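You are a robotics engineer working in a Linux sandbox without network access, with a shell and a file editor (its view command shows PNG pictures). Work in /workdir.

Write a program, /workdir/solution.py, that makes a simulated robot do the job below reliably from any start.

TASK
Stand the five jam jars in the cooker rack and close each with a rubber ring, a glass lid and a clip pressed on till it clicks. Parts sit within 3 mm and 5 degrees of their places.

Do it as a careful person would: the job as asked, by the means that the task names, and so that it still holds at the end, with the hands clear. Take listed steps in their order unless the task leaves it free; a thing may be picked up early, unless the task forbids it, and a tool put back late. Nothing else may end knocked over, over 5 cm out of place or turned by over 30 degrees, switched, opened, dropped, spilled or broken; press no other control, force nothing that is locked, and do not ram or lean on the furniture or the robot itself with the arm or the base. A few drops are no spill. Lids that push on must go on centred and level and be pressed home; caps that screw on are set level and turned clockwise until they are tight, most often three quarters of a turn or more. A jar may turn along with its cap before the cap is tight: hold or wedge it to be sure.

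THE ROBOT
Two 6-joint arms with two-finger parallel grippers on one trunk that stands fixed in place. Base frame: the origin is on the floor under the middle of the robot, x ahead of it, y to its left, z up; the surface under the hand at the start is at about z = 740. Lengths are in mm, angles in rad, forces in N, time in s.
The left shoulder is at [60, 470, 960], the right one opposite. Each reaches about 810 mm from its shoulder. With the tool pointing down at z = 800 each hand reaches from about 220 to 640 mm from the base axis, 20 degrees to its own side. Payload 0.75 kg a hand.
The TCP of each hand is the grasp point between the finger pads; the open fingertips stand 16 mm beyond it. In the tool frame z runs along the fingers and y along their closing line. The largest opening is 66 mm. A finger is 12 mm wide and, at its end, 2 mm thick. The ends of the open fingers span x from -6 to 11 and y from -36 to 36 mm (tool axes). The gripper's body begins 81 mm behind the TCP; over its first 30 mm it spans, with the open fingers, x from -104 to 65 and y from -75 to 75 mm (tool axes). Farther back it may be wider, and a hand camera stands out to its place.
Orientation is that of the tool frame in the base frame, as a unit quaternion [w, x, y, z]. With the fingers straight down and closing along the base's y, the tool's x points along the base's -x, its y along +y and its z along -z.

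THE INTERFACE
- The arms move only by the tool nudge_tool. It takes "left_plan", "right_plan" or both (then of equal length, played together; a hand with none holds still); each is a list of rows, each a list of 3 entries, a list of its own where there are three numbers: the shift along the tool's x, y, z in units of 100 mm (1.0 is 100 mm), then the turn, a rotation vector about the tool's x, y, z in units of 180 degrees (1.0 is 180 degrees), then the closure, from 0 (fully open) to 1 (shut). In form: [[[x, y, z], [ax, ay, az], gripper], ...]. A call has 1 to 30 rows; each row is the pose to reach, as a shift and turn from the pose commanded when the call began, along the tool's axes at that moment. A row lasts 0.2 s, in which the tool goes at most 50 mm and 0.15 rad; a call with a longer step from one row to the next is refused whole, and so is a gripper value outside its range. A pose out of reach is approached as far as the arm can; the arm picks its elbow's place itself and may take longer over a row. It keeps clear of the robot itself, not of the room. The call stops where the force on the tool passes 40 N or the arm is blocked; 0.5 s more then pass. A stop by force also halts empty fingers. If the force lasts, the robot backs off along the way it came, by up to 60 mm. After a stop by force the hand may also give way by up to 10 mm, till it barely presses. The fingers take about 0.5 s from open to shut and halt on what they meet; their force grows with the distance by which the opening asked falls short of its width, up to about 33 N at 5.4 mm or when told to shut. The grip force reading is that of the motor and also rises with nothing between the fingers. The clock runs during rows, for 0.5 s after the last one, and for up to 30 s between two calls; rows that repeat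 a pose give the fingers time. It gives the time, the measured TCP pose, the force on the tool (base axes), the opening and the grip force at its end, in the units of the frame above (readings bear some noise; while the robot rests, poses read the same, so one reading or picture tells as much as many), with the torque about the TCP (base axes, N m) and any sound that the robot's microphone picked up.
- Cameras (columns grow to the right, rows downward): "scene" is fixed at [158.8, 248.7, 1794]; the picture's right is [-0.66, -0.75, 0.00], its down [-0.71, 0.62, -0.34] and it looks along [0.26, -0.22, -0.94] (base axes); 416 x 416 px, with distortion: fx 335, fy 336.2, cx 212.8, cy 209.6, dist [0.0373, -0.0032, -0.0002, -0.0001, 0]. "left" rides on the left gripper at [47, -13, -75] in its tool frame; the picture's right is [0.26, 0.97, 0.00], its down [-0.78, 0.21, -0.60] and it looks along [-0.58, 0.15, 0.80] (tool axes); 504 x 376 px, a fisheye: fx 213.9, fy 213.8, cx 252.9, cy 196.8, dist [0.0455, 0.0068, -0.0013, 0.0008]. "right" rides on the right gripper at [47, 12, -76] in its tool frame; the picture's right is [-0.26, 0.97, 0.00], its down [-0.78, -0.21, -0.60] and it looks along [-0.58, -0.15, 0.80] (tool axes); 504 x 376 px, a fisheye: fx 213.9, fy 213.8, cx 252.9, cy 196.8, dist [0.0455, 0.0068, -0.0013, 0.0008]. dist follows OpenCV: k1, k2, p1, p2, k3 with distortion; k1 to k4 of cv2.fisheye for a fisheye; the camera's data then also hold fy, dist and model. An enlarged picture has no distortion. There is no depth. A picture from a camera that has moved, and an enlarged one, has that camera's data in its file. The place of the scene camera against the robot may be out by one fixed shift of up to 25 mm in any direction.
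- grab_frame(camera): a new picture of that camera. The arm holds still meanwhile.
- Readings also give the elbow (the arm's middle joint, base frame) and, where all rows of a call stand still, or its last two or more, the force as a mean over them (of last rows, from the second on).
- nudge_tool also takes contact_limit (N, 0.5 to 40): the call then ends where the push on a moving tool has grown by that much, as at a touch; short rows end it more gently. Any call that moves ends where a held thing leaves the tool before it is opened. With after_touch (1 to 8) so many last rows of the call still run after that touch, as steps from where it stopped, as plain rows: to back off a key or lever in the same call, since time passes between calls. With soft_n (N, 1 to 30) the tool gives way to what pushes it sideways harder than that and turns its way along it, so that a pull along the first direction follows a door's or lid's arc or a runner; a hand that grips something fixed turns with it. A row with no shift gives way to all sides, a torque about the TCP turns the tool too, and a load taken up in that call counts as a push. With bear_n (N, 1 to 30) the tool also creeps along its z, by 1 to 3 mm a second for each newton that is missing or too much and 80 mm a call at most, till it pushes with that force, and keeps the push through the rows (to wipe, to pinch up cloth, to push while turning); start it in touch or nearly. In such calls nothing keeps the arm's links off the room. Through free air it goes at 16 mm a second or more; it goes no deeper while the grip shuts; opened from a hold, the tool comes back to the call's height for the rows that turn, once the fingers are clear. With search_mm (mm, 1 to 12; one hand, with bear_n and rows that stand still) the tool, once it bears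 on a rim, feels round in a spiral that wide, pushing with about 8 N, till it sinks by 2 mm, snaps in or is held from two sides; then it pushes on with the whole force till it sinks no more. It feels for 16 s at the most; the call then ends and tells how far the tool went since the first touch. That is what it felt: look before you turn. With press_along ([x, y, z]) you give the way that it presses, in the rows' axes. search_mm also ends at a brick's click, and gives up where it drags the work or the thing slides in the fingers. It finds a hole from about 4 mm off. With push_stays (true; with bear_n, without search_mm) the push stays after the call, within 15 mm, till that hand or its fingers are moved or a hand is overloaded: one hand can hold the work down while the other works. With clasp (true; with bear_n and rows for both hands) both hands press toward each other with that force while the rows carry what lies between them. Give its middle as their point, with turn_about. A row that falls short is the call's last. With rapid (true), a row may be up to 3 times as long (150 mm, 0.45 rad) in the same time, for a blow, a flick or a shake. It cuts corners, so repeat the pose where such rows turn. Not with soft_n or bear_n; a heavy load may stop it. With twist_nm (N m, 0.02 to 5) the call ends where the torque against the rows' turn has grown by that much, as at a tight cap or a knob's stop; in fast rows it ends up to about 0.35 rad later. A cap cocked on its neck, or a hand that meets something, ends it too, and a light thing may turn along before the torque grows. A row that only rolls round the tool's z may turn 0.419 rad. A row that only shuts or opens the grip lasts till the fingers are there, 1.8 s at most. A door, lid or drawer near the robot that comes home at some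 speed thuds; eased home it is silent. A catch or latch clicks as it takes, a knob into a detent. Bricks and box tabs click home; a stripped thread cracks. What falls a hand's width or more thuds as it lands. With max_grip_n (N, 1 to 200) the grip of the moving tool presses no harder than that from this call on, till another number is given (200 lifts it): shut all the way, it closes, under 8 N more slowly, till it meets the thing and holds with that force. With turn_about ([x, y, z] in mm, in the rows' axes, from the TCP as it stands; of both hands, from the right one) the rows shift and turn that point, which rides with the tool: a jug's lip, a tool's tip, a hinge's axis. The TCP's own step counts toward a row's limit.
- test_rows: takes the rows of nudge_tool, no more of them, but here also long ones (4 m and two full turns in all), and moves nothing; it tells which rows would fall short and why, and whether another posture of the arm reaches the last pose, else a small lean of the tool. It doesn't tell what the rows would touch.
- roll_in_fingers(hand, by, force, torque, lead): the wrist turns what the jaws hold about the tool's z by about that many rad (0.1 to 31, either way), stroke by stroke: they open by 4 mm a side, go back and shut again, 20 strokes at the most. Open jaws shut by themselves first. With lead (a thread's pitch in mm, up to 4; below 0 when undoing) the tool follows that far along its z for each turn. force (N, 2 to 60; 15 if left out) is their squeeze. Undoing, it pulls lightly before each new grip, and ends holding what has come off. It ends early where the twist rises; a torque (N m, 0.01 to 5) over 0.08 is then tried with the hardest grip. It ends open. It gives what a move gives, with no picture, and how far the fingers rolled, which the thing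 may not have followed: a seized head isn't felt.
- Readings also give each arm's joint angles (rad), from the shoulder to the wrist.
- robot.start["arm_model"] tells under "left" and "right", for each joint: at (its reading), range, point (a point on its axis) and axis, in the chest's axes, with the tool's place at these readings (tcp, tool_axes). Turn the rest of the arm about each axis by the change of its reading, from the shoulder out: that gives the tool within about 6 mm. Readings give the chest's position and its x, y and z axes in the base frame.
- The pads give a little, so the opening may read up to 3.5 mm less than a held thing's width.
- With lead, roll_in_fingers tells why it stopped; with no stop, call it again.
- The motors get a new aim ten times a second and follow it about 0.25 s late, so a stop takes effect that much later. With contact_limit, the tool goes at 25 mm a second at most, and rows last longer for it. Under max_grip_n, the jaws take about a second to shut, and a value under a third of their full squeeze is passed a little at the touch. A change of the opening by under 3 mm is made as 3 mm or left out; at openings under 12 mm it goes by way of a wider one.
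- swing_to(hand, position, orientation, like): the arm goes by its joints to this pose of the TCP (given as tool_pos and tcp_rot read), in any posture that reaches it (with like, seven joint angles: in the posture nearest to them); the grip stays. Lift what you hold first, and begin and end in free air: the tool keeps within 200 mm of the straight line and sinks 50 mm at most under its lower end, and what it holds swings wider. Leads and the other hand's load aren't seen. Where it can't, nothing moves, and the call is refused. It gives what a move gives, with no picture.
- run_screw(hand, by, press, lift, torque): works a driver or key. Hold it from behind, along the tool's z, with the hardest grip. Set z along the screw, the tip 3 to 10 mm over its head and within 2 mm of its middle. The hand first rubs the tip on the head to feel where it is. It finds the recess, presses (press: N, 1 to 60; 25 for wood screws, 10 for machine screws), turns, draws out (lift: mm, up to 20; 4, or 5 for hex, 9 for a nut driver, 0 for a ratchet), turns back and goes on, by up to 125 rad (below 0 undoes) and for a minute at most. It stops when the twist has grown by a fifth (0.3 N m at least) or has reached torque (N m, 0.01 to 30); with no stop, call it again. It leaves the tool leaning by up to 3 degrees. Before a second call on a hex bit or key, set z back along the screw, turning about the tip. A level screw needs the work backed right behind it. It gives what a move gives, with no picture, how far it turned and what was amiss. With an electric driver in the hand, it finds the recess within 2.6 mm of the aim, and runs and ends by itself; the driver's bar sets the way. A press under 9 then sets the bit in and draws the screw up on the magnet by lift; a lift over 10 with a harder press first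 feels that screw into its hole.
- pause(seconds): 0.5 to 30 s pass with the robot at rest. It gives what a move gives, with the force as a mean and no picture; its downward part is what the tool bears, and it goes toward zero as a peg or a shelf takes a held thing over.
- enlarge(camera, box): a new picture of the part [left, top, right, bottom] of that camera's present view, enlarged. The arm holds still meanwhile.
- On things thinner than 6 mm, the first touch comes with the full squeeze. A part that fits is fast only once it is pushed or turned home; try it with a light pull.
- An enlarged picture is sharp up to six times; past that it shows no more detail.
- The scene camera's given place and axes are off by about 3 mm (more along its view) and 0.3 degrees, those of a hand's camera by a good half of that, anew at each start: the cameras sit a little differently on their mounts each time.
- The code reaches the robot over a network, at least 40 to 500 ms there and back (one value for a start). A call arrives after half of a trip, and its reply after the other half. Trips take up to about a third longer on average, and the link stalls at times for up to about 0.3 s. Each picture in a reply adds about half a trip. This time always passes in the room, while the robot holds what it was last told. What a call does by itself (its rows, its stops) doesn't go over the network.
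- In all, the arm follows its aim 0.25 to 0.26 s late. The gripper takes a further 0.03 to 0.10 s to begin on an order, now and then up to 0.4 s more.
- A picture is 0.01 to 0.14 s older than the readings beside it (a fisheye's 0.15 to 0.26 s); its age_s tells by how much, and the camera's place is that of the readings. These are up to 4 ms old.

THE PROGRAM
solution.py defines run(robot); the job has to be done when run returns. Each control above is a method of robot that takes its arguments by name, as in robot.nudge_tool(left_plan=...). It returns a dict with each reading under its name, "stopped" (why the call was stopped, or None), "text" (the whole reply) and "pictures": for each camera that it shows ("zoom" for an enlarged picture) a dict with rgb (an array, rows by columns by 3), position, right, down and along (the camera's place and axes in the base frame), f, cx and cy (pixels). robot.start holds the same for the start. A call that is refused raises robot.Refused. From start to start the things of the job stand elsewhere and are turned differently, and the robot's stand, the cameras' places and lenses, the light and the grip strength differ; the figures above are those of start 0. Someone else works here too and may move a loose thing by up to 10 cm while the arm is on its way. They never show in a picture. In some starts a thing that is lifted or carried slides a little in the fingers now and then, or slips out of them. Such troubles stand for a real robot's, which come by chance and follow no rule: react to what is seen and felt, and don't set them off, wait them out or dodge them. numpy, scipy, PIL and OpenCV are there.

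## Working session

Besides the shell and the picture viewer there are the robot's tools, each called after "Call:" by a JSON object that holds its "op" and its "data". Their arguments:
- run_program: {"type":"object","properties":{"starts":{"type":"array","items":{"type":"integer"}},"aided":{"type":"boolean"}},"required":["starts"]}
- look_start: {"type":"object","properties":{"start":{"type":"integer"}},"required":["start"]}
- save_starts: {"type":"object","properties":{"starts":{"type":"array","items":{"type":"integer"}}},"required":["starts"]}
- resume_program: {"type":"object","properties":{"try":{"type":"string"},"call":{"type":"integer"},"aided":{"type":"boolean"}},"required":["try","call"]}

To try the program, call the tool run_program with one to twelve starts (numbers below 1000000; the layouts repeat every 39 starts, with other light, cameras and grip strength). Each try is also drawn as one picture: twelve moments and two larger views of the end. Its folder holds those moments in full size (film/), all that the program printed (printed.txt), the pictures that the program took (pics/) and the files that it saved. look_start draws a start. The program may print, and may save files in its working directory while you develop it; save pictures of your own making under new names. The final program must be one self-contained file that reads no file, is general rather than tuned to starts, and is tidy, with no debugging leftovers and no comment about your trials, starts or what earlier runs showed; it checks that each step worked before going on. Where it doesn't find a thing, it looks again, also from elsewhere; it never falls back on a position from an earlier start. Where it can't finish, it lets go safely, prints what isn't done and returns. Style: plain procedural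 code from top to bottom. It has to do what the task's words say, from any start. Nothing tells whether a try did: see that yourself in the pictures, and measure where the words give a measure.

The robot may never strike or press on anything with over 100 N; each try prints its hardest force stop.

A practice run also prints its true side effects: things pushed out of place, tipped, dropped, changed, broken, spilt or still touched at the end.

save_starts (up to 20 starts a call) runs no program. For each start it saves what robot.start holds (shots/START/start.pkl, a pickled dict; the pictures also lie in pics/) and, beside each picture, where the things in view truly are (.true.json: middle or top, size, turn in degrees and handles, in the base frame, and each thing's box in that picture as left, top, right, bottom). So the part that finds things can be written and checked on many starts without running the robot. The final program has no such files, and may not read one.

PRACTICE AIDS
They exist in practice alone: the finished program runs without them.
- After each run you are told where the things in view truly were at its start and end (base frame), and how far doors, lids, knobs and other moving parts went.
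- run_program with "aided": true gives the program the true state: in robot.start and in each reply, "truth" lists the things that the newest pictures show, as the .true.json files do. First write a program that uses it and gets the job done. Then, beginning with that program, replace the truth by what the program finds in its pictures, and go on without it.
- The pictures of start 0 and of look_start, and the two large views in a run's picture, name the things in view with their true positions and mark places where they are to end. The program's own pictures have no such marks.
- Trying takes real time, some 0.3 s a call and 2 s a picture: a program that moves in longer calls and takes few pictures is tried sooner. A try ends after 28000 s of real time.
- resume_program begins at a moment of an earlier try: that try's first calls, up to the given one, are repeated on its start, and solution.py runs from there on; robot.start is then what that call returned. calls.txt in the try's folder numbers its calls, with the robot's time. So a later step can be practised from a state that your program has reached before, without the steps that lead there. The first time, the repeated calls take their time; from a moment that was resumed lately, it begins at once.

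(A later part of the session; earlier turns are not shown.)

```bash
cd /workdir && cat src/d_world.py
```

```text
# ---------------------------------------------------------------- what lies where

KINDS = ("jar", "ring", "lid", "clip")
SEAT = {"socket": PLATE, "jar": PLATE, "ring": PLATE + FLANGE, "lid": PLATE + FLANGE + 2, "clip": PLATE + FLANGE + 13.4}
STACK_TOP = (SOCKET_TOP, PLATE + 66, PLATE + 66, PLATE + 73, PLATE + 76)
ARCH_TOP = PLATE + 87
RING_STAND = TABLE + 20.0
OVERHEAD = 895.0
CELL = 5.0
CELLS = plan_grid(np.array([550.0, 100.0, TABLE]), 800, CELL)
NOWHERE = np.zeros(CELLS.shape[:2], bool)
MAP = {"bare": NOWHERE.copy(), "board": NOWHERE, "height": 0.0 * NOWHERE, "room": 0.0 * NOWHERE, "stands": []}
PARTS = []
STACKS = []


def cell_of(points):
    return tuple(np.moveaxis(np.clip(np.round((points - CELLS[0, 0])[..., :2] / CELL).astype(int), 0, len(CELLS) - 1), -1, 0))


def is_on_the_board(part):
    return part["kind"] == "ring" and abs(part["pose"][0][2] - RING_STAND) < 6 and apart(part["pose"][0], RACK["centre"]) > PLATE_RADIUS + 15


def map_large_things():
    """Give a height to what hides much of the table: the rings' board is low, the card behind the rack rises steeply."""
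    solid = cv2.morphologyEx(np.uint8(~MAP["bare"]), cv2.MORPH_OPEN, cv2.getStructuringElement(cv2.MORPH_ELLIPSE, (15, 15)))
    labels = cv2.connectedComponents(solid)[1]
    MAP["stands"] = [part["pose"][0] for part in PARTS if is_on_the_board(part)] or MAP["stands"]
    from_stands = np.min([apart(CELLS, place) for place in MAP["stands"]], 0, initial=np.inf)
    board = (solid > 0) & ((from_stands < 120) | MAP["board"]) & np.isin(labels, [labels[cell_of(place)] for place in MAP["stands"]])
    ahead = CELLS - RACK["centre"]
    card = (solid > 0) & ~board & (ahead[..., 0] > 125) & (abs(ahead[..., 1]) < 380)
    rise = np.minimum(3 * CELL * cv2.distanceTransform(solid, cv2.DIST_L2, 5), 260)
    MAP["height"] = np.maximum(cv2.dilate(card * (TABLE + rise), np.ones((5, 5))), board * (TABLE + 10))
    MAP["room"] = CELL * cv2.distanceTransform(1 - solid, cv2.DIST_L2, 5)
    MAP["board"] = board


def board_has_moved():
    return (MAP["bare"] & (cv2.erode(np.uint8(MAP["board"]), np.ones((3, 3))) > 0)).sum() > 10


def middle_of(part):
    return placed(part["pose"], MIDDLE[part["kind"]])


def remember(kind, pose, quality, seated=False, misfits=0):
    """Note a part, how surely it was seen, whether it sits in its place, and how often it would not go on."""
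    PARTS.append(dict(kind=kind, pose=pose, quality=quality, seated=seated, misfits=misfits))


def forget(part):
    PARTS[:] = [other for other in PARTS if other is not part]


def known(kind):
    """The poses of all parts of a kind that have been noted or are in a stack."""
    return ([part["pose"] for part in PARTS if part["kind"] == kind]
            + [(at_height(stack["place"], SEAT[kind]), rot_z(stack["tab"])) for stack in STACKS if stack["done"] > KINDS.index(kind)])


def is_known(view, kind, pose, within=15):
    """Whether a sighting lies in line with a part that is known already."""
    ray = (pose[0] - view["place"]) / np.linalg.norm(pose[0] - view["place"])
    return any(np.linalg.norm(np.cross(other[0] - pose[0], ray)) < within for other in known(kind))


def parts_at(stack):
    return [part for part in PARTS if apart(part["pose"][0], stack["place"]) < 35]


def reopen(stack, seated):
    """Count the top part of a stack as loose again."""
    kind = KINDS[stack["done"] - 1]
    stack.update(done=stack["done"] - 1, tries=0, reopened=stack["reopened"] + [kind])
    remember(kind, (at_height(stack["place"], SEAT[kind]), rot_z(stack["tab"])), 2.0, seated)


def rack_cylinders(done):
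    """Upright cylinders round the rack's handles and its stacks with so many parts each, as rows of x, y, radius and top."""
    rows = [(*place[:2], 15, PLATE + 35) for place in on_rack(HANDLES)]
    rows += [(*stack["place"][:2], 29.5, STACK_TOP[count]) for stack, count in zip(STACKS, done)]
    return rows + [(*stack["place"][:2], 18, ARCH_TOP) for stack, count in zip(STACKS, done) if count == len(KINDS)]


def obstacles(without=None):
    """Cylinders round all that stands on the rack and the table, without those at a given place."""
    rows = rack_cylinders([stack["done"] for stack in STACKS]) + [(*place[:2], 27, RING_STAND + 3) for place in MAP["stands"]]
    for part in PARTS:
        points = placed(part["pose"], outline_of(part["kind"], 12)[0])
        rows.append((*middle_of(part)[:2], apart(points, middle_of(part)).max(), points[:, 2].max()))
    return np.array([row for row in np.array(rows) if without is None or apart(row, without) > 10])


def ground_under(points):
    return np.maximum(MAP["height"][cell_of(points)], np.where(apart(points, RACK["centre"]) < PLATE_RADIUS + 3, PLATE, TABLE))


def is_grounded(pose):
    return pose[0][2] < ground_under(pose[0]) + 5


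def hand_points(gap):
    """Points on the fingers and on the gripper's body, in the tool frame."""
    rail = [(x, y, -81) for x in (-25, 25) for y in np.linspace(-75, 75, 7)]
    camera = [(x, y, z) for x, z in ((45, -75), (65, -75), (65, -111), (55, -150)) for y in (-38, -13, 13, 38)]
    block = [(x, y, z) for x, z in ((-55, -81), (-80, -81), (-104, -81), (-104, -111), (-55, -150)) for y in (-30, 0, 30)]
    return np.vstack([finger_points(gap), rail, camera, block])


def clearance(poses, points, cylinders):
    """For each of many tool poses, the least distance of the tool's points from the things on the table.

    An empty socket is hollow, and an overlap with low things counts for little, as the fingertips just come to rest on them.
    """
    world = poses[0][:, None] + points @ undone(poses[1])
    ground, height = ground_under(world), world[..., 2]
    least = height - ground + 25 * ((ground < RING_STAND) & (height > ground - 3))
    for cylinder in cylinders[apart(cylinders[:, None], poses[0]).min(1) < 220]:
        beside = apart(world, cylinder) - cylinder[2]
        least = np.minimum(least, np.maximum(abs(beside + 2) - 2 if cylinder[3] == SOCKET_TOP else beside, height - cylinder[3]))
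    return np.where((least < 0) & (height > TABLE - 3) & (height < RING_STAND + 5), least / 8, least).min(1)


def overhead(hand, pose):
    """The pose lifted over all that stands on the table, and drawn in a little where the arm is stretched."""
    rise = np.maximum(OVERHEAD - pose[0][..., 2:], 0)
    outward = (pose[0] - HAND * pose[1][..., 2] - shoulder(hand)) * [1, 1, 0]
    reach = np.linalg.norm(outward, axis=-1, keepdims=True)
    return pose[0] + rise * (UP - np.clip((reach - 540) / 300, 0, 0.15) * outward / reach), pose[1]


def travel(robot, hand, goal, like=None):
    """Rise, swing over everything and come down to a pose; False if the move was stopped."""
    arm = ARM[hand]
    if true_pose(hand)[0][2] < OVERHEAD - 15 and not follow(robot, hand, [overhead(hand, true_pose(hand))], 20):
        return False
    end = joints_to_reach(hand, overhead(hand, goal), joints_to_reach(hand, goal) if like is None else like)
    points = np.vstack([hand_points(66), arm["load"]])
    for rise in np.arange(0, 0.65, 0.1):
        middle = (arm["q"] + end) / 2 + rise * np.array([0, -1, 0.5, 0, 0, 0])
        path = np.vstack([np.linspace(arm["q"], middle, 12), np.linspace(middle, end, 12)])
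        room = clearance(tool_at(hand, path.T, arm["faults"]), points, obstacles())
        if room.min() > min(40, room[0] - 3, room[-1] - 3):
            break
    if (rise > 0 and not swing(robot, hand, middle)) or not swing(robot, hand, end):
        return False
    return goal[0][2] > OVERHEAD or follow(robot, hand, [goal], 20)


def park(robot, hand):
    pose = np.array([260.0, -560.0 * SIDE[hand], 1010.0]), aim(-0.3 * SIDE[hand], 0.1)
    for _ in range(2):
        if not ARM[hand]["parked"]:
            ARM[hand]["parked"] = travel(robot, hand, pose) if STACKS else swing(robot, hand, joints_to_reach(hand, pose))
    return ARM[hand]["parked"]


def make_way_for(robot, hand):
    return park(robot, "left" if hand == "right" else "right")


def look_over(robot, centre, swivel=0.0, aside=0.0, distance=330):
    """A picture of a patch of the table from high above, or from a little aside; None where neither hand gets one."""
    for hand in sorted(SIDE, key=lambda hand: apart(centre, shoulder(hand))):
        pose = vantage(hand, centre + aside, distance, swivel, lean=0.15 if centre[0] < 700 else 0.5, high=0.5)
        if pose is not None and pose[0][2] > OVERHEAD - 15 and make_way_for(robot, hand) and travel(robot, hand, pose):
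            return look(robot, hand, circle(centre + 10 * UP, 145))
    return None


def note_parts(view, centre):
    """Add the loose parts that a picture shows; of two sightings at one place the better one counts."""
    for kind, height in (("jar", TABLE), ("lid", TABLE), ("clip", TABLE), ("ring", RING_STAND), ("ring", TABLE)):
        for quality, pose in spot(view, kind, at_height(centre, height), 170, 6):
            if kind == "ring":
                if (height == TABLE) != (is_table(colours_at(view, circle(pose[0], 8))).mean() > 0.5):
                    continue
                with_tab = tab_turned(view, pose)
                pose, quality = with_tab or pose, quality - 0.1 * (with_tab is None)
            rivals = [other for other in PARTS if apart(middle_of(other), middle_of(dict(kind=kind, pose=pose))) < 45]
            if (quality > (0.7 if kind == "clip" else 0.6) and apart(pose[0], RACK["centre"]) > PLATE_RADIUS + 15
                    and all(quality > other["quality"] for other in rivals) and (rivals or not is_known(view, kind, pose))):
                for rival in rivals:
                    forget(rival)
                remember(kind, pose, quality)


def note_stray(robot, view, centre, kind):
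    """Where a picture shows a missing ring or lid, look at it from two more sides and note how it lies."""
    rough, cover = rough_by_colour([view], kind, at_height(centre, TABLE + 45), 160) if missing(kind) > 0 else (None, 0.0)
    say("stray", cover, rough and rough[0])  #dev
    if cover > 0.3 and MAP["height"][cell_of(rough[0])] < TABLE + 60:
        views = [look_over(robot, at_height(rough[0], TABLE), aside=60 * flat(angle)) for angle in (1.2, -1.2)]
        pose = locate_by_colour([*filter(None, views), view], kind, (rough[0], np.eye(3)))
        if pose is not None:
            remember(kind, pose, 1.5)


def sight(robot, hand, kind, near):
    """The pose of a part from an enlarged picture, or None if it is not about where it should be."""
    points = [circle(placed(near, MIDDLE[kind]) + side * HEIGHT[kind] / 2 * UP, 52) for side in (-1, 1)]
    return locate(look(robot, hand, np.vstack(points), 2), kind, near)


def note_upset_part(robot, view, centre, kind):
    """Enlarge what looks like a jar or a clip and belongs to nothing known, and note how it lies."""
    for place in blobs(view, kind, centre, 170)[:6]:
        taken = [middle_of(part) for part in PARTS] + [at_height(stack["place"], PLATE + 30) for stack in STACKS if stack["done"]]
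        on_table = MAP["height"][cell_of(place)] < TABLE + 60 and (kind == "jar" or apart(place, RACK["centre"]) > PLATE_RADIUS + 12)
        if missing(kind) > 0 and on_table and all(apart(place, other) > 38 for other in taken):
            pose = sight(robot, view["hand"], kind, (at_height(place, TABLE), np.eye(3)))
            if pose is not None and all(apart(placed(pose, MIDDLE[kind]), other) > 38 for other in taken):
                remember(kind, pose, 1.5)


def missing(kind):
    """How many parts of a kind are neither in the rack nor seen."""
    return len(STACKS) - len(known(kind))


def patches(shift=0.0):
    """Middles of overlapping patches that cover the table, in an order that keeps the way short."""
    return [np.array([x + shift, y + shift, TABLE]) for k, y in enumerate(range(630, -451, -180)) for x in (330, 520, 710)[::1 - k % 2 * 2]]


def survey(robot, centres, swivel=0.0, wanted=()):
    """Look over these patches, or only till no part of the wanted kinds is missing."""
    for centre in centres:
        if wanted and all(missing(kind) <= 0 for kind in wanted):
            break
        view = look_over(robot, centre, swivel)
        if view is not None:
            MAP["bare"] |= is_table(sample(log_colours(view, 1.5), project(view, CELLS))) & (apart(CELLS, centre) < 260)
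            for kind in UPSETS:
                if kind in wanted:
                    note_upset_part(robot, view, centre, kind)
            if "ring" in wanted:
                note_stray(robot, view, centre, "ring")
            note_parts(view, centre)
            if "lid" in wanted:
                note_stray(robot, view, centre, "lid")
            if wanted:
                drop_false_parts()


def drop_false_parts():
    """Forget what lies on the card, and the weakest sightings where there are too many."""
    PARTS[:] = sorted((part for part in PARTS if part["quality"] > 1 or MAP["height"][cell_of(part["pose"][0])] < TABLE + 20), key=lambda part: part["quality"])
    for part in PARTS[:]:
        if missing(part["kind"]) < 0:
            forget(part)


def follow_rack(view):
    """Shift the rack and its stacks to where a picture from above shows its holes, if that is elsewhere."""
    match = match_holes(view, RACK["centre"], 150, RACK["yaw"] + np.radians(np.arange(-36, 36, 4)))
    if match is None:
        return
    holes, seen = match[0] - match[0].mean(0), match[1] - match[1].mean(0)
    yaw = np.arctan2(np.cross(holes, seen)[:, 2].sum(), (holes * seen).sum())
    centre = (match[1] - match[0] @ rot_z(yaw).T).mean(0)
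    say("rack seen", centre - RACK["centre"], np.degrees(wrap(yaw - RACK["yaw"])))  #dev
    if apart(centre, RACK["centre"]) + 76 * abs(wrap(yaw - RACK["yaw"])) > 3:
        for stack in STACKS:
            stack.update(place=centre + rot_z(yaw - RACK["yaw"]) @ (stack["place"] - RACK["centre"]), tab=stack["tab"] + yaw - RACK["yaw"])
        RACK.update(centre=centre, yaw=yaw)
```

```bash
cd /workdir && cat src/c_parts.py; cat src/dev.py; cat exp/resend.py; cat exp/full.py; cat build.sh
```

```text
# ---------------------------------------------------------------- the parts and how they look

HEIGHT = {"jar": 66.0, "ring": 2.0, "lid": 11.0, "clip": 14.0}
FLANGE = 60.0
CIRCLES = {"socket": [(27.0, 16), (28.2, 16)],
           "jar": [(22.2, 49), (28, 60), (17.4, 66), (19, 66), (20.4, 60), (28, 54.5)],
           "ring": [(28, 2), (21.2, 2)],
           "lid": [(27.9, 10), (21.4, 5), (26.8, 11), (27.9, 0)]}
JAR_CONES = [((19.8, 5.6), (22.2, 49)), ((21.7, 0), (25, 54.5)), ((28, 54.5), (28, 60)), ((19, 60), (19, 66))]
TAB_LINE = np.array([[27.1, 7, 2], [34.5, 5.5, 2], [36, 4, 2], [36, -4, 2], [34.5, -5.5, 2], [27.1, -7, 2]])
# A clip lying on its edge: x runs from the shoulders toward the arch, y from leg to leg.
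CLIP_HALF = np.array([[-26.3, 31.6], [-21.75, 27.8], [-18.3, 29.4], [0, 29.4], [0, 21.8], [12.5, 9.0]])
CLIP_LINE = np.vstack([CLIP_HALF, CLIP_HALF[::-1] * [1, -1]])
MIDDLE = {"jar": 33 * UP, "ring": UP, "lid": 5 * UP, "clip": np.array([-7.0, 0, 7])}


def clip_standing_on(a, b):
    axes = rot_y(-np.pi / 2) @ rot_z(np.pi / 2 - heading(b - a))
    return at_height(-axes @ MIDDLE["clip"], 0.2 - axes[2, :2] @ a), axes


# How a dropped part may come to rest over a point of the table: a jar on its side, a clip on any two outer corners.
UPSETS = {"jar": [(np.array([-33, 0, 21.6]), rot_y(1.457))],
          "clip": [clip_standing_on(*CLIP_LINE[[a, b]]) for a, b in ((11, 0), (0, 3), (3, 5), (5, 6))]}


def line_outline(corners, spacing):
    points, along = [], []
    for a, b in zip(corners[:-1], corners[1:]):
        length = np.linalg.norm(b - a)
        count = max(1, int(length / spacing))
        points += [a + (b - a) * (k + 1) / (count + 1) for k in range(count)]
        along += [(b - a) / length] * count
    return np.array(points), np.array(along)


def outline_of(kind, count=72):
    """Points on a part's edges, in its own frame, and the edges' directions there."""
    if kind == "clip":
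        return line_outline(np.c_[CLIP_LINE, [HEIGHT["clip"]] * len(CLIP_LINE)], 1.2)
    return joined([round_outline(height * UP, radius, count)[:2] for radius, height in CIRCLES[kind]])


def solid_outline(kind, eye):
    """As outline_of, but with a ring's tab, and with all the edges of a clip's strip that face an eye at this place."""
    points, along = outline_of(kind, 240 if kind == "ring" else 72)
    if kind == "ring":
        return joined([(points[points[:, 0] < 27], along[points[:, 0] < 27]), line_outline(TAB_LINE, 0.6)])
    if kind != "clip":
        return points, along
    across, middle = np.cross(along, UP), points - 7 * UP
    edges = [line_outline(np.array([[x, y, 0], [x, y, 14]]), 2.0) for x, y in CLIP_LINE]
    for side, level in ((-1, -1), (-1, 1), (1, -1), (1, 1)):
        shown = (side * ((eye - middle) * across).sum(1) > 0) | (level * (eye[2] - 7) > 0)
        edges.append(((middle + 0.4 * side * across + 7 * level * UP)[shown], along[shown]))
    return joined(edges)


def cone_outline(low, high, eye):
    """The edges that an eye beside it sees of a cone about the z axis between two circles, each a radius and a height."""
    edges = []
    for (radius, height), whole in ((low, eye[2] < low[1]), (high, eye[2] > high[1])):
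        points, along, outward = round_outline(height * UP, radius, 48)
        shown = whole | (((eye - points) * outward).sum(1) > 0)
        edges.append((points[shown], along[shown]))
    for side in (-1, 1):
        outward = flat(heading(eye) + side * np.arccos(min(1, low[0] / apart(eye, 0 * UP))))
        edges.append(line_outline(np.array([radius * outward + height * UP for radius, height in (low, high)]), 1.5))
    return joined(edges)


def is_upset(kind, pose):
    return kind != "ring" and abs(pose[1][2, 2]) < 0.5


def fit_outline(view, outline, pose, spread, thin=False):
    """The pose, within about spread of the given one, at which the outline lies best on the picture's edges.

    With thin, the outline is a thin bright line. Also gives the share of the outline that was found.
    """
    image, spread = log_colours(view), np.asarray(spread, float)
    image[view["fingers"] > 0] = np.nan
    in_sight = sample(view["fingers"], project(view, placed(pose, outline[0]))[None])[0] != 1
    points, along = (part[in_sight] for part in outline)
    if len(points) < 15:
        return pose, 0.0
    trials = np.random.default_rng(1).uniform(-1, 1, (2500, 6))
    trials[0] = 0
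    total, rows = np.zeros(6), np.arange(len(points))[:, None]
    for scale in (1, 0.6, 0.35, 0.2, 0.1, 0.05, 0.025):
        pixels, normals = outline_pixels(view, placed(pose, points), along @ pose[1].T, 0 * along)
        slope = np.stack([((project(view, placed(moved(pose, 0.01 * move), points)) - pixels) * normals).sum(1) * 100
                          for move in np.diag(spread * scale)], 1)
        shifts = slope @ trials.T
        reach = int(min(abs(shifts).max(), 150)) + 8
        values = sample(image, pixels[:, None] + normals[:, None] * np.arange(-reach, reach + 0.1, 0.5)[None, :, None])
        if thin:
            side = int(round(1.6 * view["f"] / np.linalg.norm(pose[0] - view["place"]) + 2))
            grey = values.mean(2)
            strength = np.clip(grey - np.maximum(np.roll(grey, side, 1), np.roll(grey, -side, 1)), 0, None)
        else:
            strength = np.linalg.norm(np.roll(values, 2, 1) - np.roll(values, -2, 1), axis=2) / 1.7
        strength = np.nan_to_num(strength / (strength + 0.08)).astype(np.float32)
        smooth = cv2.GaussianBlur(strength, (0, 0), sigmaX=max(0.7, shifts.std() / 4), sigmaY=1e-3)
        scores = smooth[rows, np.clip(np.round(2 * (shifts + reach)).astype(int), 0, 4 * reach)].mean(0)
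        scores -= 0.004 * ((total + trials * scale) ** 2 * (spread > 0)).sum(1)
        best = trials[np.argsort(-scores)[:5]].mean(0) * scale
        pose, total = moved(pose, best * spread), total + best
    return pose, float((strength[:, 2 * reach - 1:2 * reach + 2].max(1) > 0.4).mean())


def fit_part(view, kind, pose, spread, within=LEVEL):
    """As fit_outline, for a part; the spread holds for the frame in which the part has the pose within."""
    eye = (view["place"] - pose[0]) @ pose[1]
    lying = kind == "jar" and is_upset(kind, pose)
    points, along = joined([cone_outline(*cone, eye) for cone in JAR_CONES]) if lying else solid_outline(kind, eye)
    frame, quality = fit_outline(view, (placed(within, points), along @ within[1].T), composed(pose, inverted(within)), spread)
    return composed(frame, within), quality


def edge_directions(plan):
    """For each cell, how clearly an edge runs there and which way, as a vector at twice its normal's angle."""
    gx, gy = (np.nan_to_num(cv2.Sobel(plan, cv2.CV_32F, k, 1 - k) / 8).reshape(plan.shape[:2] + (-1,)) for k in (0, 1))
    xx, yy, xy = (cv2.GaussianBlur(g.mean(2), (0, 0), 0.8) for g in (gx * gx, gy * gy, gx * gy))
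    return np.stack([xx - yy, 2 * xy]) / (xx + yy + 0.035 ** 2)


def outline_match(directions, points, along, grain):
    """How well the edges agree with the outline, for each place of its origin."""
    middle = int(44 / grain)
    kernels = np.zeros((2, 2 * middle + 1, 2 * middle + 1), np.float32)
    cells = tuple(np.round(points[:, :2].T / grain).astype(int) + middle)
    np.add.at(kernels[0], cells, along[:, 1] ** 2 - along[:, 0] ** 2)
    np.add.at(kernels[1], cells, -2 * along[:, 0] * along[:, 1])
    return sum(cv2.filter2D(d, -1, k, borderType=cv2.BORDER_CONSTANT) for d, k in zip(directions, kernels)) / len(points)


def colours_at(view, points):
    """The colours at those of the points that are in sight; black if most are hidden."""
    image = log_colours({"rgb": view.get("plain", view["rgb"])})
    colours = sample(np.where(view["fingers"][..., None] > 0, np.nan, image), project(view, points)[None])[0]
    in_sight = np.isfinite(colours[:, 0])
    return colours[in_sight] if in_sight.mean() > 0.4 else np.zeros((1, 3))


def rubber_share(view, pose):
    return is_rubber(colours_at(view, placed(pose, circle(2 * UP, 24.6)))).mean()


def has_colour(view, kind, pose):
    """Whether jam is red, rubber orange and a lid pale green where this part would be; glare turns them white."""
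    if kind == "jar":
        colours = colours_at(view, placed(pose, np.vstack([circle(49 * UP, r) for r in (10, 15, 20)])))
        return is_jam(colours).mean() > 0.15 and np.mean(is_jam(colours) | (colours.mean(1) > 4.9)) > 0.8
    if kind == "ring":
        return rubber_share(view, pose) > 0.6
    if kind == "lid":
        colours = colours_at(view, placed(pose, np.vstack([circle(10 * UP, r) for r in (8, 16, 23)])))
        red, green, blue = np.median(colours, 0)
        if pose[0][2] > PLATE + 30:
            return red - green < 0.1
        around = colours_at(view, placed(pose, circle(5 * UP, 37)))
        glaring = np.percentile(colours, 10) > 5.4 and is_table(around).mean() > 0.7
        stands_out = green > np.percentile(around[:, 1], 30) + 0.25 or is_sunk(pose[0])
        return glaring or (-0.21 < red - green < -0.03 and green - blue < 0.15 and stands_out)
    return True


def tab_turned(view, pose):
    """A ring's pose, turned so that its x axis points along the tab, or None if no tab shows."""
    outward = circle(0 * UP, 1, 180)
    ring, *beyond = sample(log_colours(view), project(view, placed(pose, [2 * UP + r * outward for r in (25, 30.5, 32, 33.5)])))
    unlike = np.mean(beyond, 0) - ring
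    alike = np.nan_to_num(np.clip(1 - np.linalg.norm(unlike - 0.5 * unlike.mean(1, keepdims=True), axis=1) / 0.25, 0, 1))
    left, tab, right = (np.mean([np.roll(alike, k + side) for k in range(-3, 4)], 0) for side in (-11, 0, 11))
    fit = tab - np.maximum(left, right)
    pose, quality = fit_outline(view, line_outline(TAB_LINE, 0.6), (pose[0], pose[1] @ rot_z(heading(outward[fit.argmax()]))), [0, 0, 0, 0, 0, 0.08])
    return pose if quality > 0.5 and fit.max() > 0.2 else None


def spot(view, kind, near, within, most=4):
    """Parts of a kind that rest at about near's height within this distance: (quality, pose), the best first."""
    grain, found = 1.3, []
    grid = plan_grid(near, within + 36, grain)
    pixel_size = np.linalg.norm(near - view["place"]) / view["f"]
    points, along = outline_of(kind)
    if kind == "clip":
        grey = log_colours(view, 0.6).mean(2)
        ridges = cv2.morphologyEx(grey, cv2.MORPH_TOPHAT, np.ones((int(1.2 / pixel_size) * 2 + 3,) * 2))
        plan = sample(cv2.GaussianBlur(ridges, (0, 0), 0.7 / pixel_size), project(view, grid + HEIGHT[kind] * UP))
        directions, yaws = edge_directions(plan), np.radians(np.arange(0, 360, 6))
        scores = np.array([outline_match(directions, points @ rot_z(yaw).T, along @ rot_z(yaw).T, grain) for yaw in yaws])
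    else:
        image, yaws = log_colours(view, max(0.8, 0.5 / pixel_size)), [0.0]
        scores = np.mean([outline_match(edge_directions(sample(image, project(view, grid + points[k, 2] * UP))),
                                        points[k:k + 72], along[k:k + 72], grain) for k in (0, 72)], 0)[None]
    best = scores.max(0) * (np.linalg.norm(grid - near, axis=2) < within)
    peaks = np.argwhere((best == cv2.dilate(best, np.ones((13, 13)))) & (best > 0.22))
    for cell in map(tuple, peaks[np.argsort(-best[tuple(peaks.T)])][:3 * most]):
        pose = grid[cell], rot_z(yaws[scores[(slice(None),) + cell].argmax()])
        if len(found) < most and has_colour(view, kind, pose) and all(apart(pose[0], other[0]) > 30 for _, other in found):
            pose, quality = fit_outline(view, (points, along), pose, [2.5, 2.5, 0, 0, 0, 0.09 * (kind == "clip")], kind == "clip")
            if quality > 0.5:
                found.append((quality, pose))
    return sorted(found, key=lambda entry: -entry[0])


def stray_colour(view, kind):
    """Where a picture shows a ring's rubber or a lid's glass that belongs to no known part."""
    mask = np.float32((is_rubber if kind == "ring" else is_glass)(log_colours(view)))
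    lines = [circle(UP, radius) for radius in (21, 25, 29)] + [TAB_LINE] if kind == "ring" else [circle(6 * UP, radius) for radius in range(1, 34, 4)]
    for pose in known(kind):
        cv2.polylines(mask, list(project(view, placed(pose, line)).clip(-9999, 9999).astype(np.int32) for line in lines), True, 0,
                      int(6 * view["f"] / np.linalg.norm(pose[0] - view["place"])) + 1)
    return cv2.GaussianBlur(mask, (0, 0), 1.0)


def rims(kind, inset):
    """Points this far inside the two rims of a ring or a lid."""
    circles = ((21.2 + inset, 1), (28 - inset, 1)) if kind == "ring" else ((28 - inset, inset), (28 - inset, HEIGHT[kind] - inset))
    return np.vstack([circle(height * UP, radius, 20 + k) for k, (radius, height) in enumerate(circles)])


def rough_by_colour(views, kind, near, within):
    """The rough pose of a ring or a lid that lies or leans any way about here, and how well it covers its colour in the pictures."""
    masks, rng = [stray_colour(view, kind) for view in views], np.random.default_rng(2)

    def coloured(points):
        return np.mean([np.nan_to_num(sample(mask, project(view, points))) for mask, view in zip(masks, views)], 0)

    def cover(tries, step):
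        axes = undone(Rotation.from_rotvec(tries[:, 3:]).as_matrix())
        on, off = (coloured(tries[:, None, :3] + rims(kind, inset) @ axes) for inset in (step, -step))
        return (on - off).mean(1) - 0.02 * np.maximum(apart(tries, near) - within, 0)

    points = near + rng.uniform(-1, 1, (600, 600, 3)) * [within + 25, within + 25, 50]
    points = points[(coloured(points) > 0.6) & (points[..., 2] > TABLE - 5)]
    if len(points) < 10:
        return None, 0.0
    tilts = rot_z(rng.uniform(0, 2 * np.pi, 20000))[:, :, 0] * 1.5 * rng.uniform(0, 1, (20000, 1)) ** (1.5 if kind == "ring" else 0.7)
    tries = np.c_[rng.choice(points, 20000) - Rotation.from_rotvec(tilts).apply(rng.choice(rims(kind, 3.4), 20000)), tilts]
    for step in (3.4, 3.4, 3.4, 2.7, 2, 1.5, 1.2, 1, 0.8):
        best = tries[np.argsort(-cover(tries, step))[:60]]
        across = rng.normal(0, 0.5, (3000, 1)) * (rng.choice(best, 3000) - rng.choice(best, 3000))
        tries = np.vstack([best, np.repeat(best, 50, 0) + across + step * rng.normal(0, [0.3, 0.3, 0.5, 0.02, 0.02, 0], (3000, 6))])
    return (best[0, :3], turn(best[0, 3:])), cover(best[:1], 3)[0]


def locate_by_colour(views, kind, near):
    """The pose of a ring or a lid within a finger's length of a pose, or None. A tilt looks much like its mirror image, so both are tried."""
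    rough, cover = rough_by_colour(views, kind, near[0], 25)
    if cover < 0.3:
        return None
    fits = []
    for view in views:
        ray = (view["place"] - rough[0]) / np.linalg.norm(view["place"] - rough[0])
        mirrored = 2 * (rough[1][:, 2] @ ray) * ray - rough[1][:, 2]
        level = [(rough[0], UP), (near[0], UP)] if kind == "ring" or rough[1][2, 2] > 0.7 else []
        for place, normal in [(rough[0], rough[1][:, 2]), (rough[0], mirrored)] + level:
            start = place, rot_z(heading(normal)) @ rot_y(np.arctan(apart(normal, 0 * UP) / normal[2]))
            pose = fit_outline(view, outline_of(kind), start, [3, 3, 3] + [0.1 * (normal is not UP)] * 2 + [0])[0]
            quality = np.mean([fit_outline(other, outline_of(kind), pose, [1, 1, 1, 0, 0, 0])[1] for other in views])
            fits.append((quality + 0.05 * (normal is UP) + 0.1 * (pose[1][:, 2] @ near[1][:, 2] - 1), pose))
    quality, pose = max(fits, key=lambda fit: fit[0])
    note(views[0], "sight", kind, pose, quality, (near[0], rot_z(heading(pose[1][:, 0])))); say("   cover", cover, "tilt", np.degrees(np.arccos(pose[1][2, 2])))  #dev
    if quality < 0.5 or is_known(views[0], kind, pose, 7):
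        return None
    pose = pose[0], pose[1] @ rot_z(heading(near[1][:, 0] @ pose[1]))
    return next(filter(None, (tab_turned(view, pose) for view in views if kind == "ring")), pose)


def blobs(view, kind, centre, within):
    """The middles of patches of jam or, for a clip that shows its broad side, of narrow patches on the table; the clearest first."""
    grid = plan_grid(at_height(centre, TABLE + 24), within + 40, 2.0)
    colours = sample(log_colours(view), project(view, grid))
    mask = np.float32(is_jam(colours)) if kind == "jar" else cv2.morphologyEx(np.float32(~is_table(colours)), cv2.MORPH_TOPHAT, np.ones((13, 13)))
    density = cv2.GaussianBlur(mask, (0, 0), 7)
    peaks = (density == cv2.dilate(density, np.ones((21, 21)))) & (density > 0.12) & (apart(grid, centre) < within)
    return grid[peaks][np.argsort(-density[peaks])]


def fit_upset(view, kind, near):
    """The pose and quality of the best fit of a part that has fallen over about here, on the table or across the rack's sockets."""
    pose, quality = fit_part(view, kind, near, [4, 4, 4, 0.1, 0.1, 0])
    fits = [(pose, (quality + 0.05) * is_upset(kind, near))]
    for place in blobs(view, kind, placed(near, MIDDLE[kind]), 45)[:2]:
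        ground = at_height(place, SOCKET_TOP - 3 if apart(place, RACK["centre"]) < PLATE_RADIUS else TABLE)
        rough = [(*fit_part(view, kind, composed((ground, rot_z(yaw)), upset), [14, 14, 0, 0, 0, 0.2], upset), upset)
                 for upset in UPSETS[kind] for yaw in np.radians(np.arange(0, 360, 20))]
        for pose, _, upset in sorted(rough, key=lambda fit: -fit[1])[:6]:
            tilted, quality = fit_part(view, kind, pose, [6, 6, 10, 0, 0.3, 0.1], upset)
            fits += [fit_part(view, kind, pose, [3, 3, 2, 0, 0.03, 0.05], upset), (tilted, quality - 0.05)]
    return max(fits, key=lambda fit: fit[1])


def fit_upright(view, kind, near):
    """The pose and quality of the best fit of a part about here; it counts as level unless a tilt fits clearly better."""
    starts = [(near[0], rot_z(heading(near[1][:, 0])))] + [pose for _, pose in spot(view, kind, near[0], 22, 1)]
    pose, quality = max((fit_part(view, kind, start, [2.5, 2.5, 2, 0, 0, 0.05 * (kind == "clip")]) for start in starts), key=lambda fit: fit[1])
    for start in (pose, near) if near[1][2, 2] < 0.999 else (pose,):
        tilted, better = fit_part(view, kind, start, [4, 4, 4, 0.2, 0.2, 0])
        if better > quality + 0.1:
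            pose, quality = tilted, better
    return pose, quality * has_colour(view, kind, pose)


def locate(view, kind, near):
    """The pose of a part that lies about here, or None."""
    if kind == "ring" or (kind == "lid" and -0.2 < near[1][2, 2] < 0.87):
        return locate_by_colour([view], kind, near)
    if kind == "lid" and is_sunk(near[0]):
        view = vivid(view)
    pose, quality = fit_upright(view, kind, near if near[1][2, 2] > 0.87 else (at_height(placed(near, MIDDLE[kind]), TABLE), np.eye(3)))
    if kind in UPSETS and quality < 0.72:
        upset, better = fit_upset(view, kind, near)
        note(view, "upset", kind, upset, better, near)  #dev
        if better > max(quality + 0.1, 0.66 if kind == "clip" else 0.6):
            return upset
    note(view, "sight", kind, pose, quality, (near[0], near[1] if kind == "clip" else np.eye(3)))  #dev
    if quality < (0.72 if kind == "clip" else 0.55) or is_known(view, kind, pose):
        return None
    return pose if kind == "clip" else (pose[0], pose[1] @ rot_z(heading(near[1][:, 0] @ pose[1])))


# ---- development only
import pickle, sys, time, traceback
np.set_printoptions(precision=1, suppress=True, linewidth=220)
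LOG=[]; OUT=open('out.txt','w'); NCALL=[0]; CAP=[2200]
def say(*a):
    print(f'[{NCALL[0]}]',*[round(float(x),2) if isinstance(x,(float,np.floating)) else x for x in a],file=OUT); OUT.flush()
class Spy:
    def __init__(s,r): s.r=r; s.start=r.start; s.Refused=r.Refused; s.truth=r.start.get('truth')
    def __getattr__(s,n):
        f=getattr(s.r,n)
        def g(**kw):
            if NCALL[0]>CAP[0]: raise RuntimeError('cap')
            rep=f(**kw); NCALL[0]+=1
            if 'left_tool_pos' in rep and n!='enlarge': LOG.append(dict(n=n,call=NCALL[0],hands=[h for h in SIDE if h+'_plan' in kw or kw.get('hand')==h],rep={k:v for k,v in rep.items() if k not in ('pictures','truth','text')}))
            if 'truth' in rep: s.truth=rep['truth']
            if rep.get('stopped'): say('STOP',rep['stopped'][:200])
            for l in rep['text'].split('\n'):
                if any(w in l for w in ('sound','click','thud','heard','short','reach','slid')) and l!='heard: snap': say('TEXT',l[:200])
            return rep
        return g
_send=send
def send(robot,hand,poses,closures=None,**o):
    n=len(LOG); r=_send(robot,hand,poses,closures,**o); LOG[-1]['cmd']=[joints_for(hand,p,ARM[hand]['q']) for p in poses]; LOG[-1]['hand']=hand; LOG[-1]['q']=ARM[hand]['q']; LOG[-1]['tag']=TAG[0]; return r
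def keep(name='state'):
    A={h:dict(a,views=[]) for h,a in ARM.items()}
    pickle.dump((A,RACK,PARTS,STACKS,MAP,NCALL[0]),open(f'{name}_{NCALL[0]}.pkl','wb')); say('kept',name)
def restore(robot,path):
    a,r,p,st,m,n=pickle.load(open(path,'rb')); ARM.update(a); [x.setdefault('balance',np.ones(3)) for x in ARM.values()]; RACK.update(r); NCALL[0]=n; PARTS[:]=p; STACKS[:]=st; MAP.update(m); [s.update(reopened=s.get("reopened") if isinstance(s.get("reopened"),list) else []) for s in STACKS]; MAP["stands"]=m.get("stands") or [q["pose"][0] for q in p if q["pose"][0][2]>750 and q["pose"][0][2]<770]; [(q.setdefault('misfits',0),q.setdefault('seated',False)) for q in PARTS]
VIEWS=[]
_look=look
def look(robot,hand,points,margin=8):
    v=_look(robot,hand,points,margin); v['call']=NCALL[0]; v['tag']=TAG[0]; v['mount']=ARM[hand]['mount']; v['gap']=ARM[hand]['gap']; v['rack']=dict(RACK); v['tool']=tool_of(v,hand); VIEWS.append(v); return v
TAG=['']
def truth(robot,name): return [t for t in robot.start['truth'] if t['name']==name]
job=run
def run(robot):
    robot=Spy(robot); t0=time.time()
    try: main(robot)
    except Exception: say(traceback.format_exc()); print('EXC')
    keep('end'); say('real',time.time()-t0,'cpu',time.process_time())
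    say('DONE',[s['done'] for s in STACKS]); [v.update(fingers=v['fingers'].astype(np.uint8)) for v in VIEWS]; pickle.dump(VIEWS,open('views.pkl','wb')); pickle.dump(LOG,open('log.pkl','wb'))
def note(view,what,kind,pose,quality,expected):
    view.setdefault('fits',[]).append((kind,pose)); view.setdefault('notes',[]).append((what,kind,pose,quality,expected)); say(' ',what,kind,round(quality,2),pose[0]-expected[0],'deg',np.degrees(turn_vector(pose[1]@expected[1].T)))
def resume(robot,run):
    import glob
    f=sorted(glob.glob(f'/workdir/runs/{run}/state_*.pkl'),key=lambda f:int(f.split('_')[-1][:-4]))
    for p in f:
        a=pickle.load(open(p,'rb'))[0]
        if all(np.linalg.norm(a[h]['read'][0]-robot.start[h+'_tool_pos'])<4 for h in SIDE): restore(robot,p); return say('resumed',p)
    raise RuntimeError('no state')
import glob
CAP[0]=3000
def main(robot):
    restore(robot,glob.glob('/workdir/runs/'+RUN+'/end_*.pkl')[0]); take_readings(robot.start)
    for s in STACKS: s['tries']=0
    fill_rack(robot)
    for hand in SIDE: park(robot,hand)
RUN='054_start218'
main=job
#!/bin/bash
cd /workdir; cat src/[a-z]_*.py | grep -v '#dev$' > sol.py
if [ "$1" = final ]; then cp sol.py solution.py; else cat src/[a-z]_*.py src/dev.py $1 > solution.py; fi; python3 -m py_compile solution.py sol.py
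```

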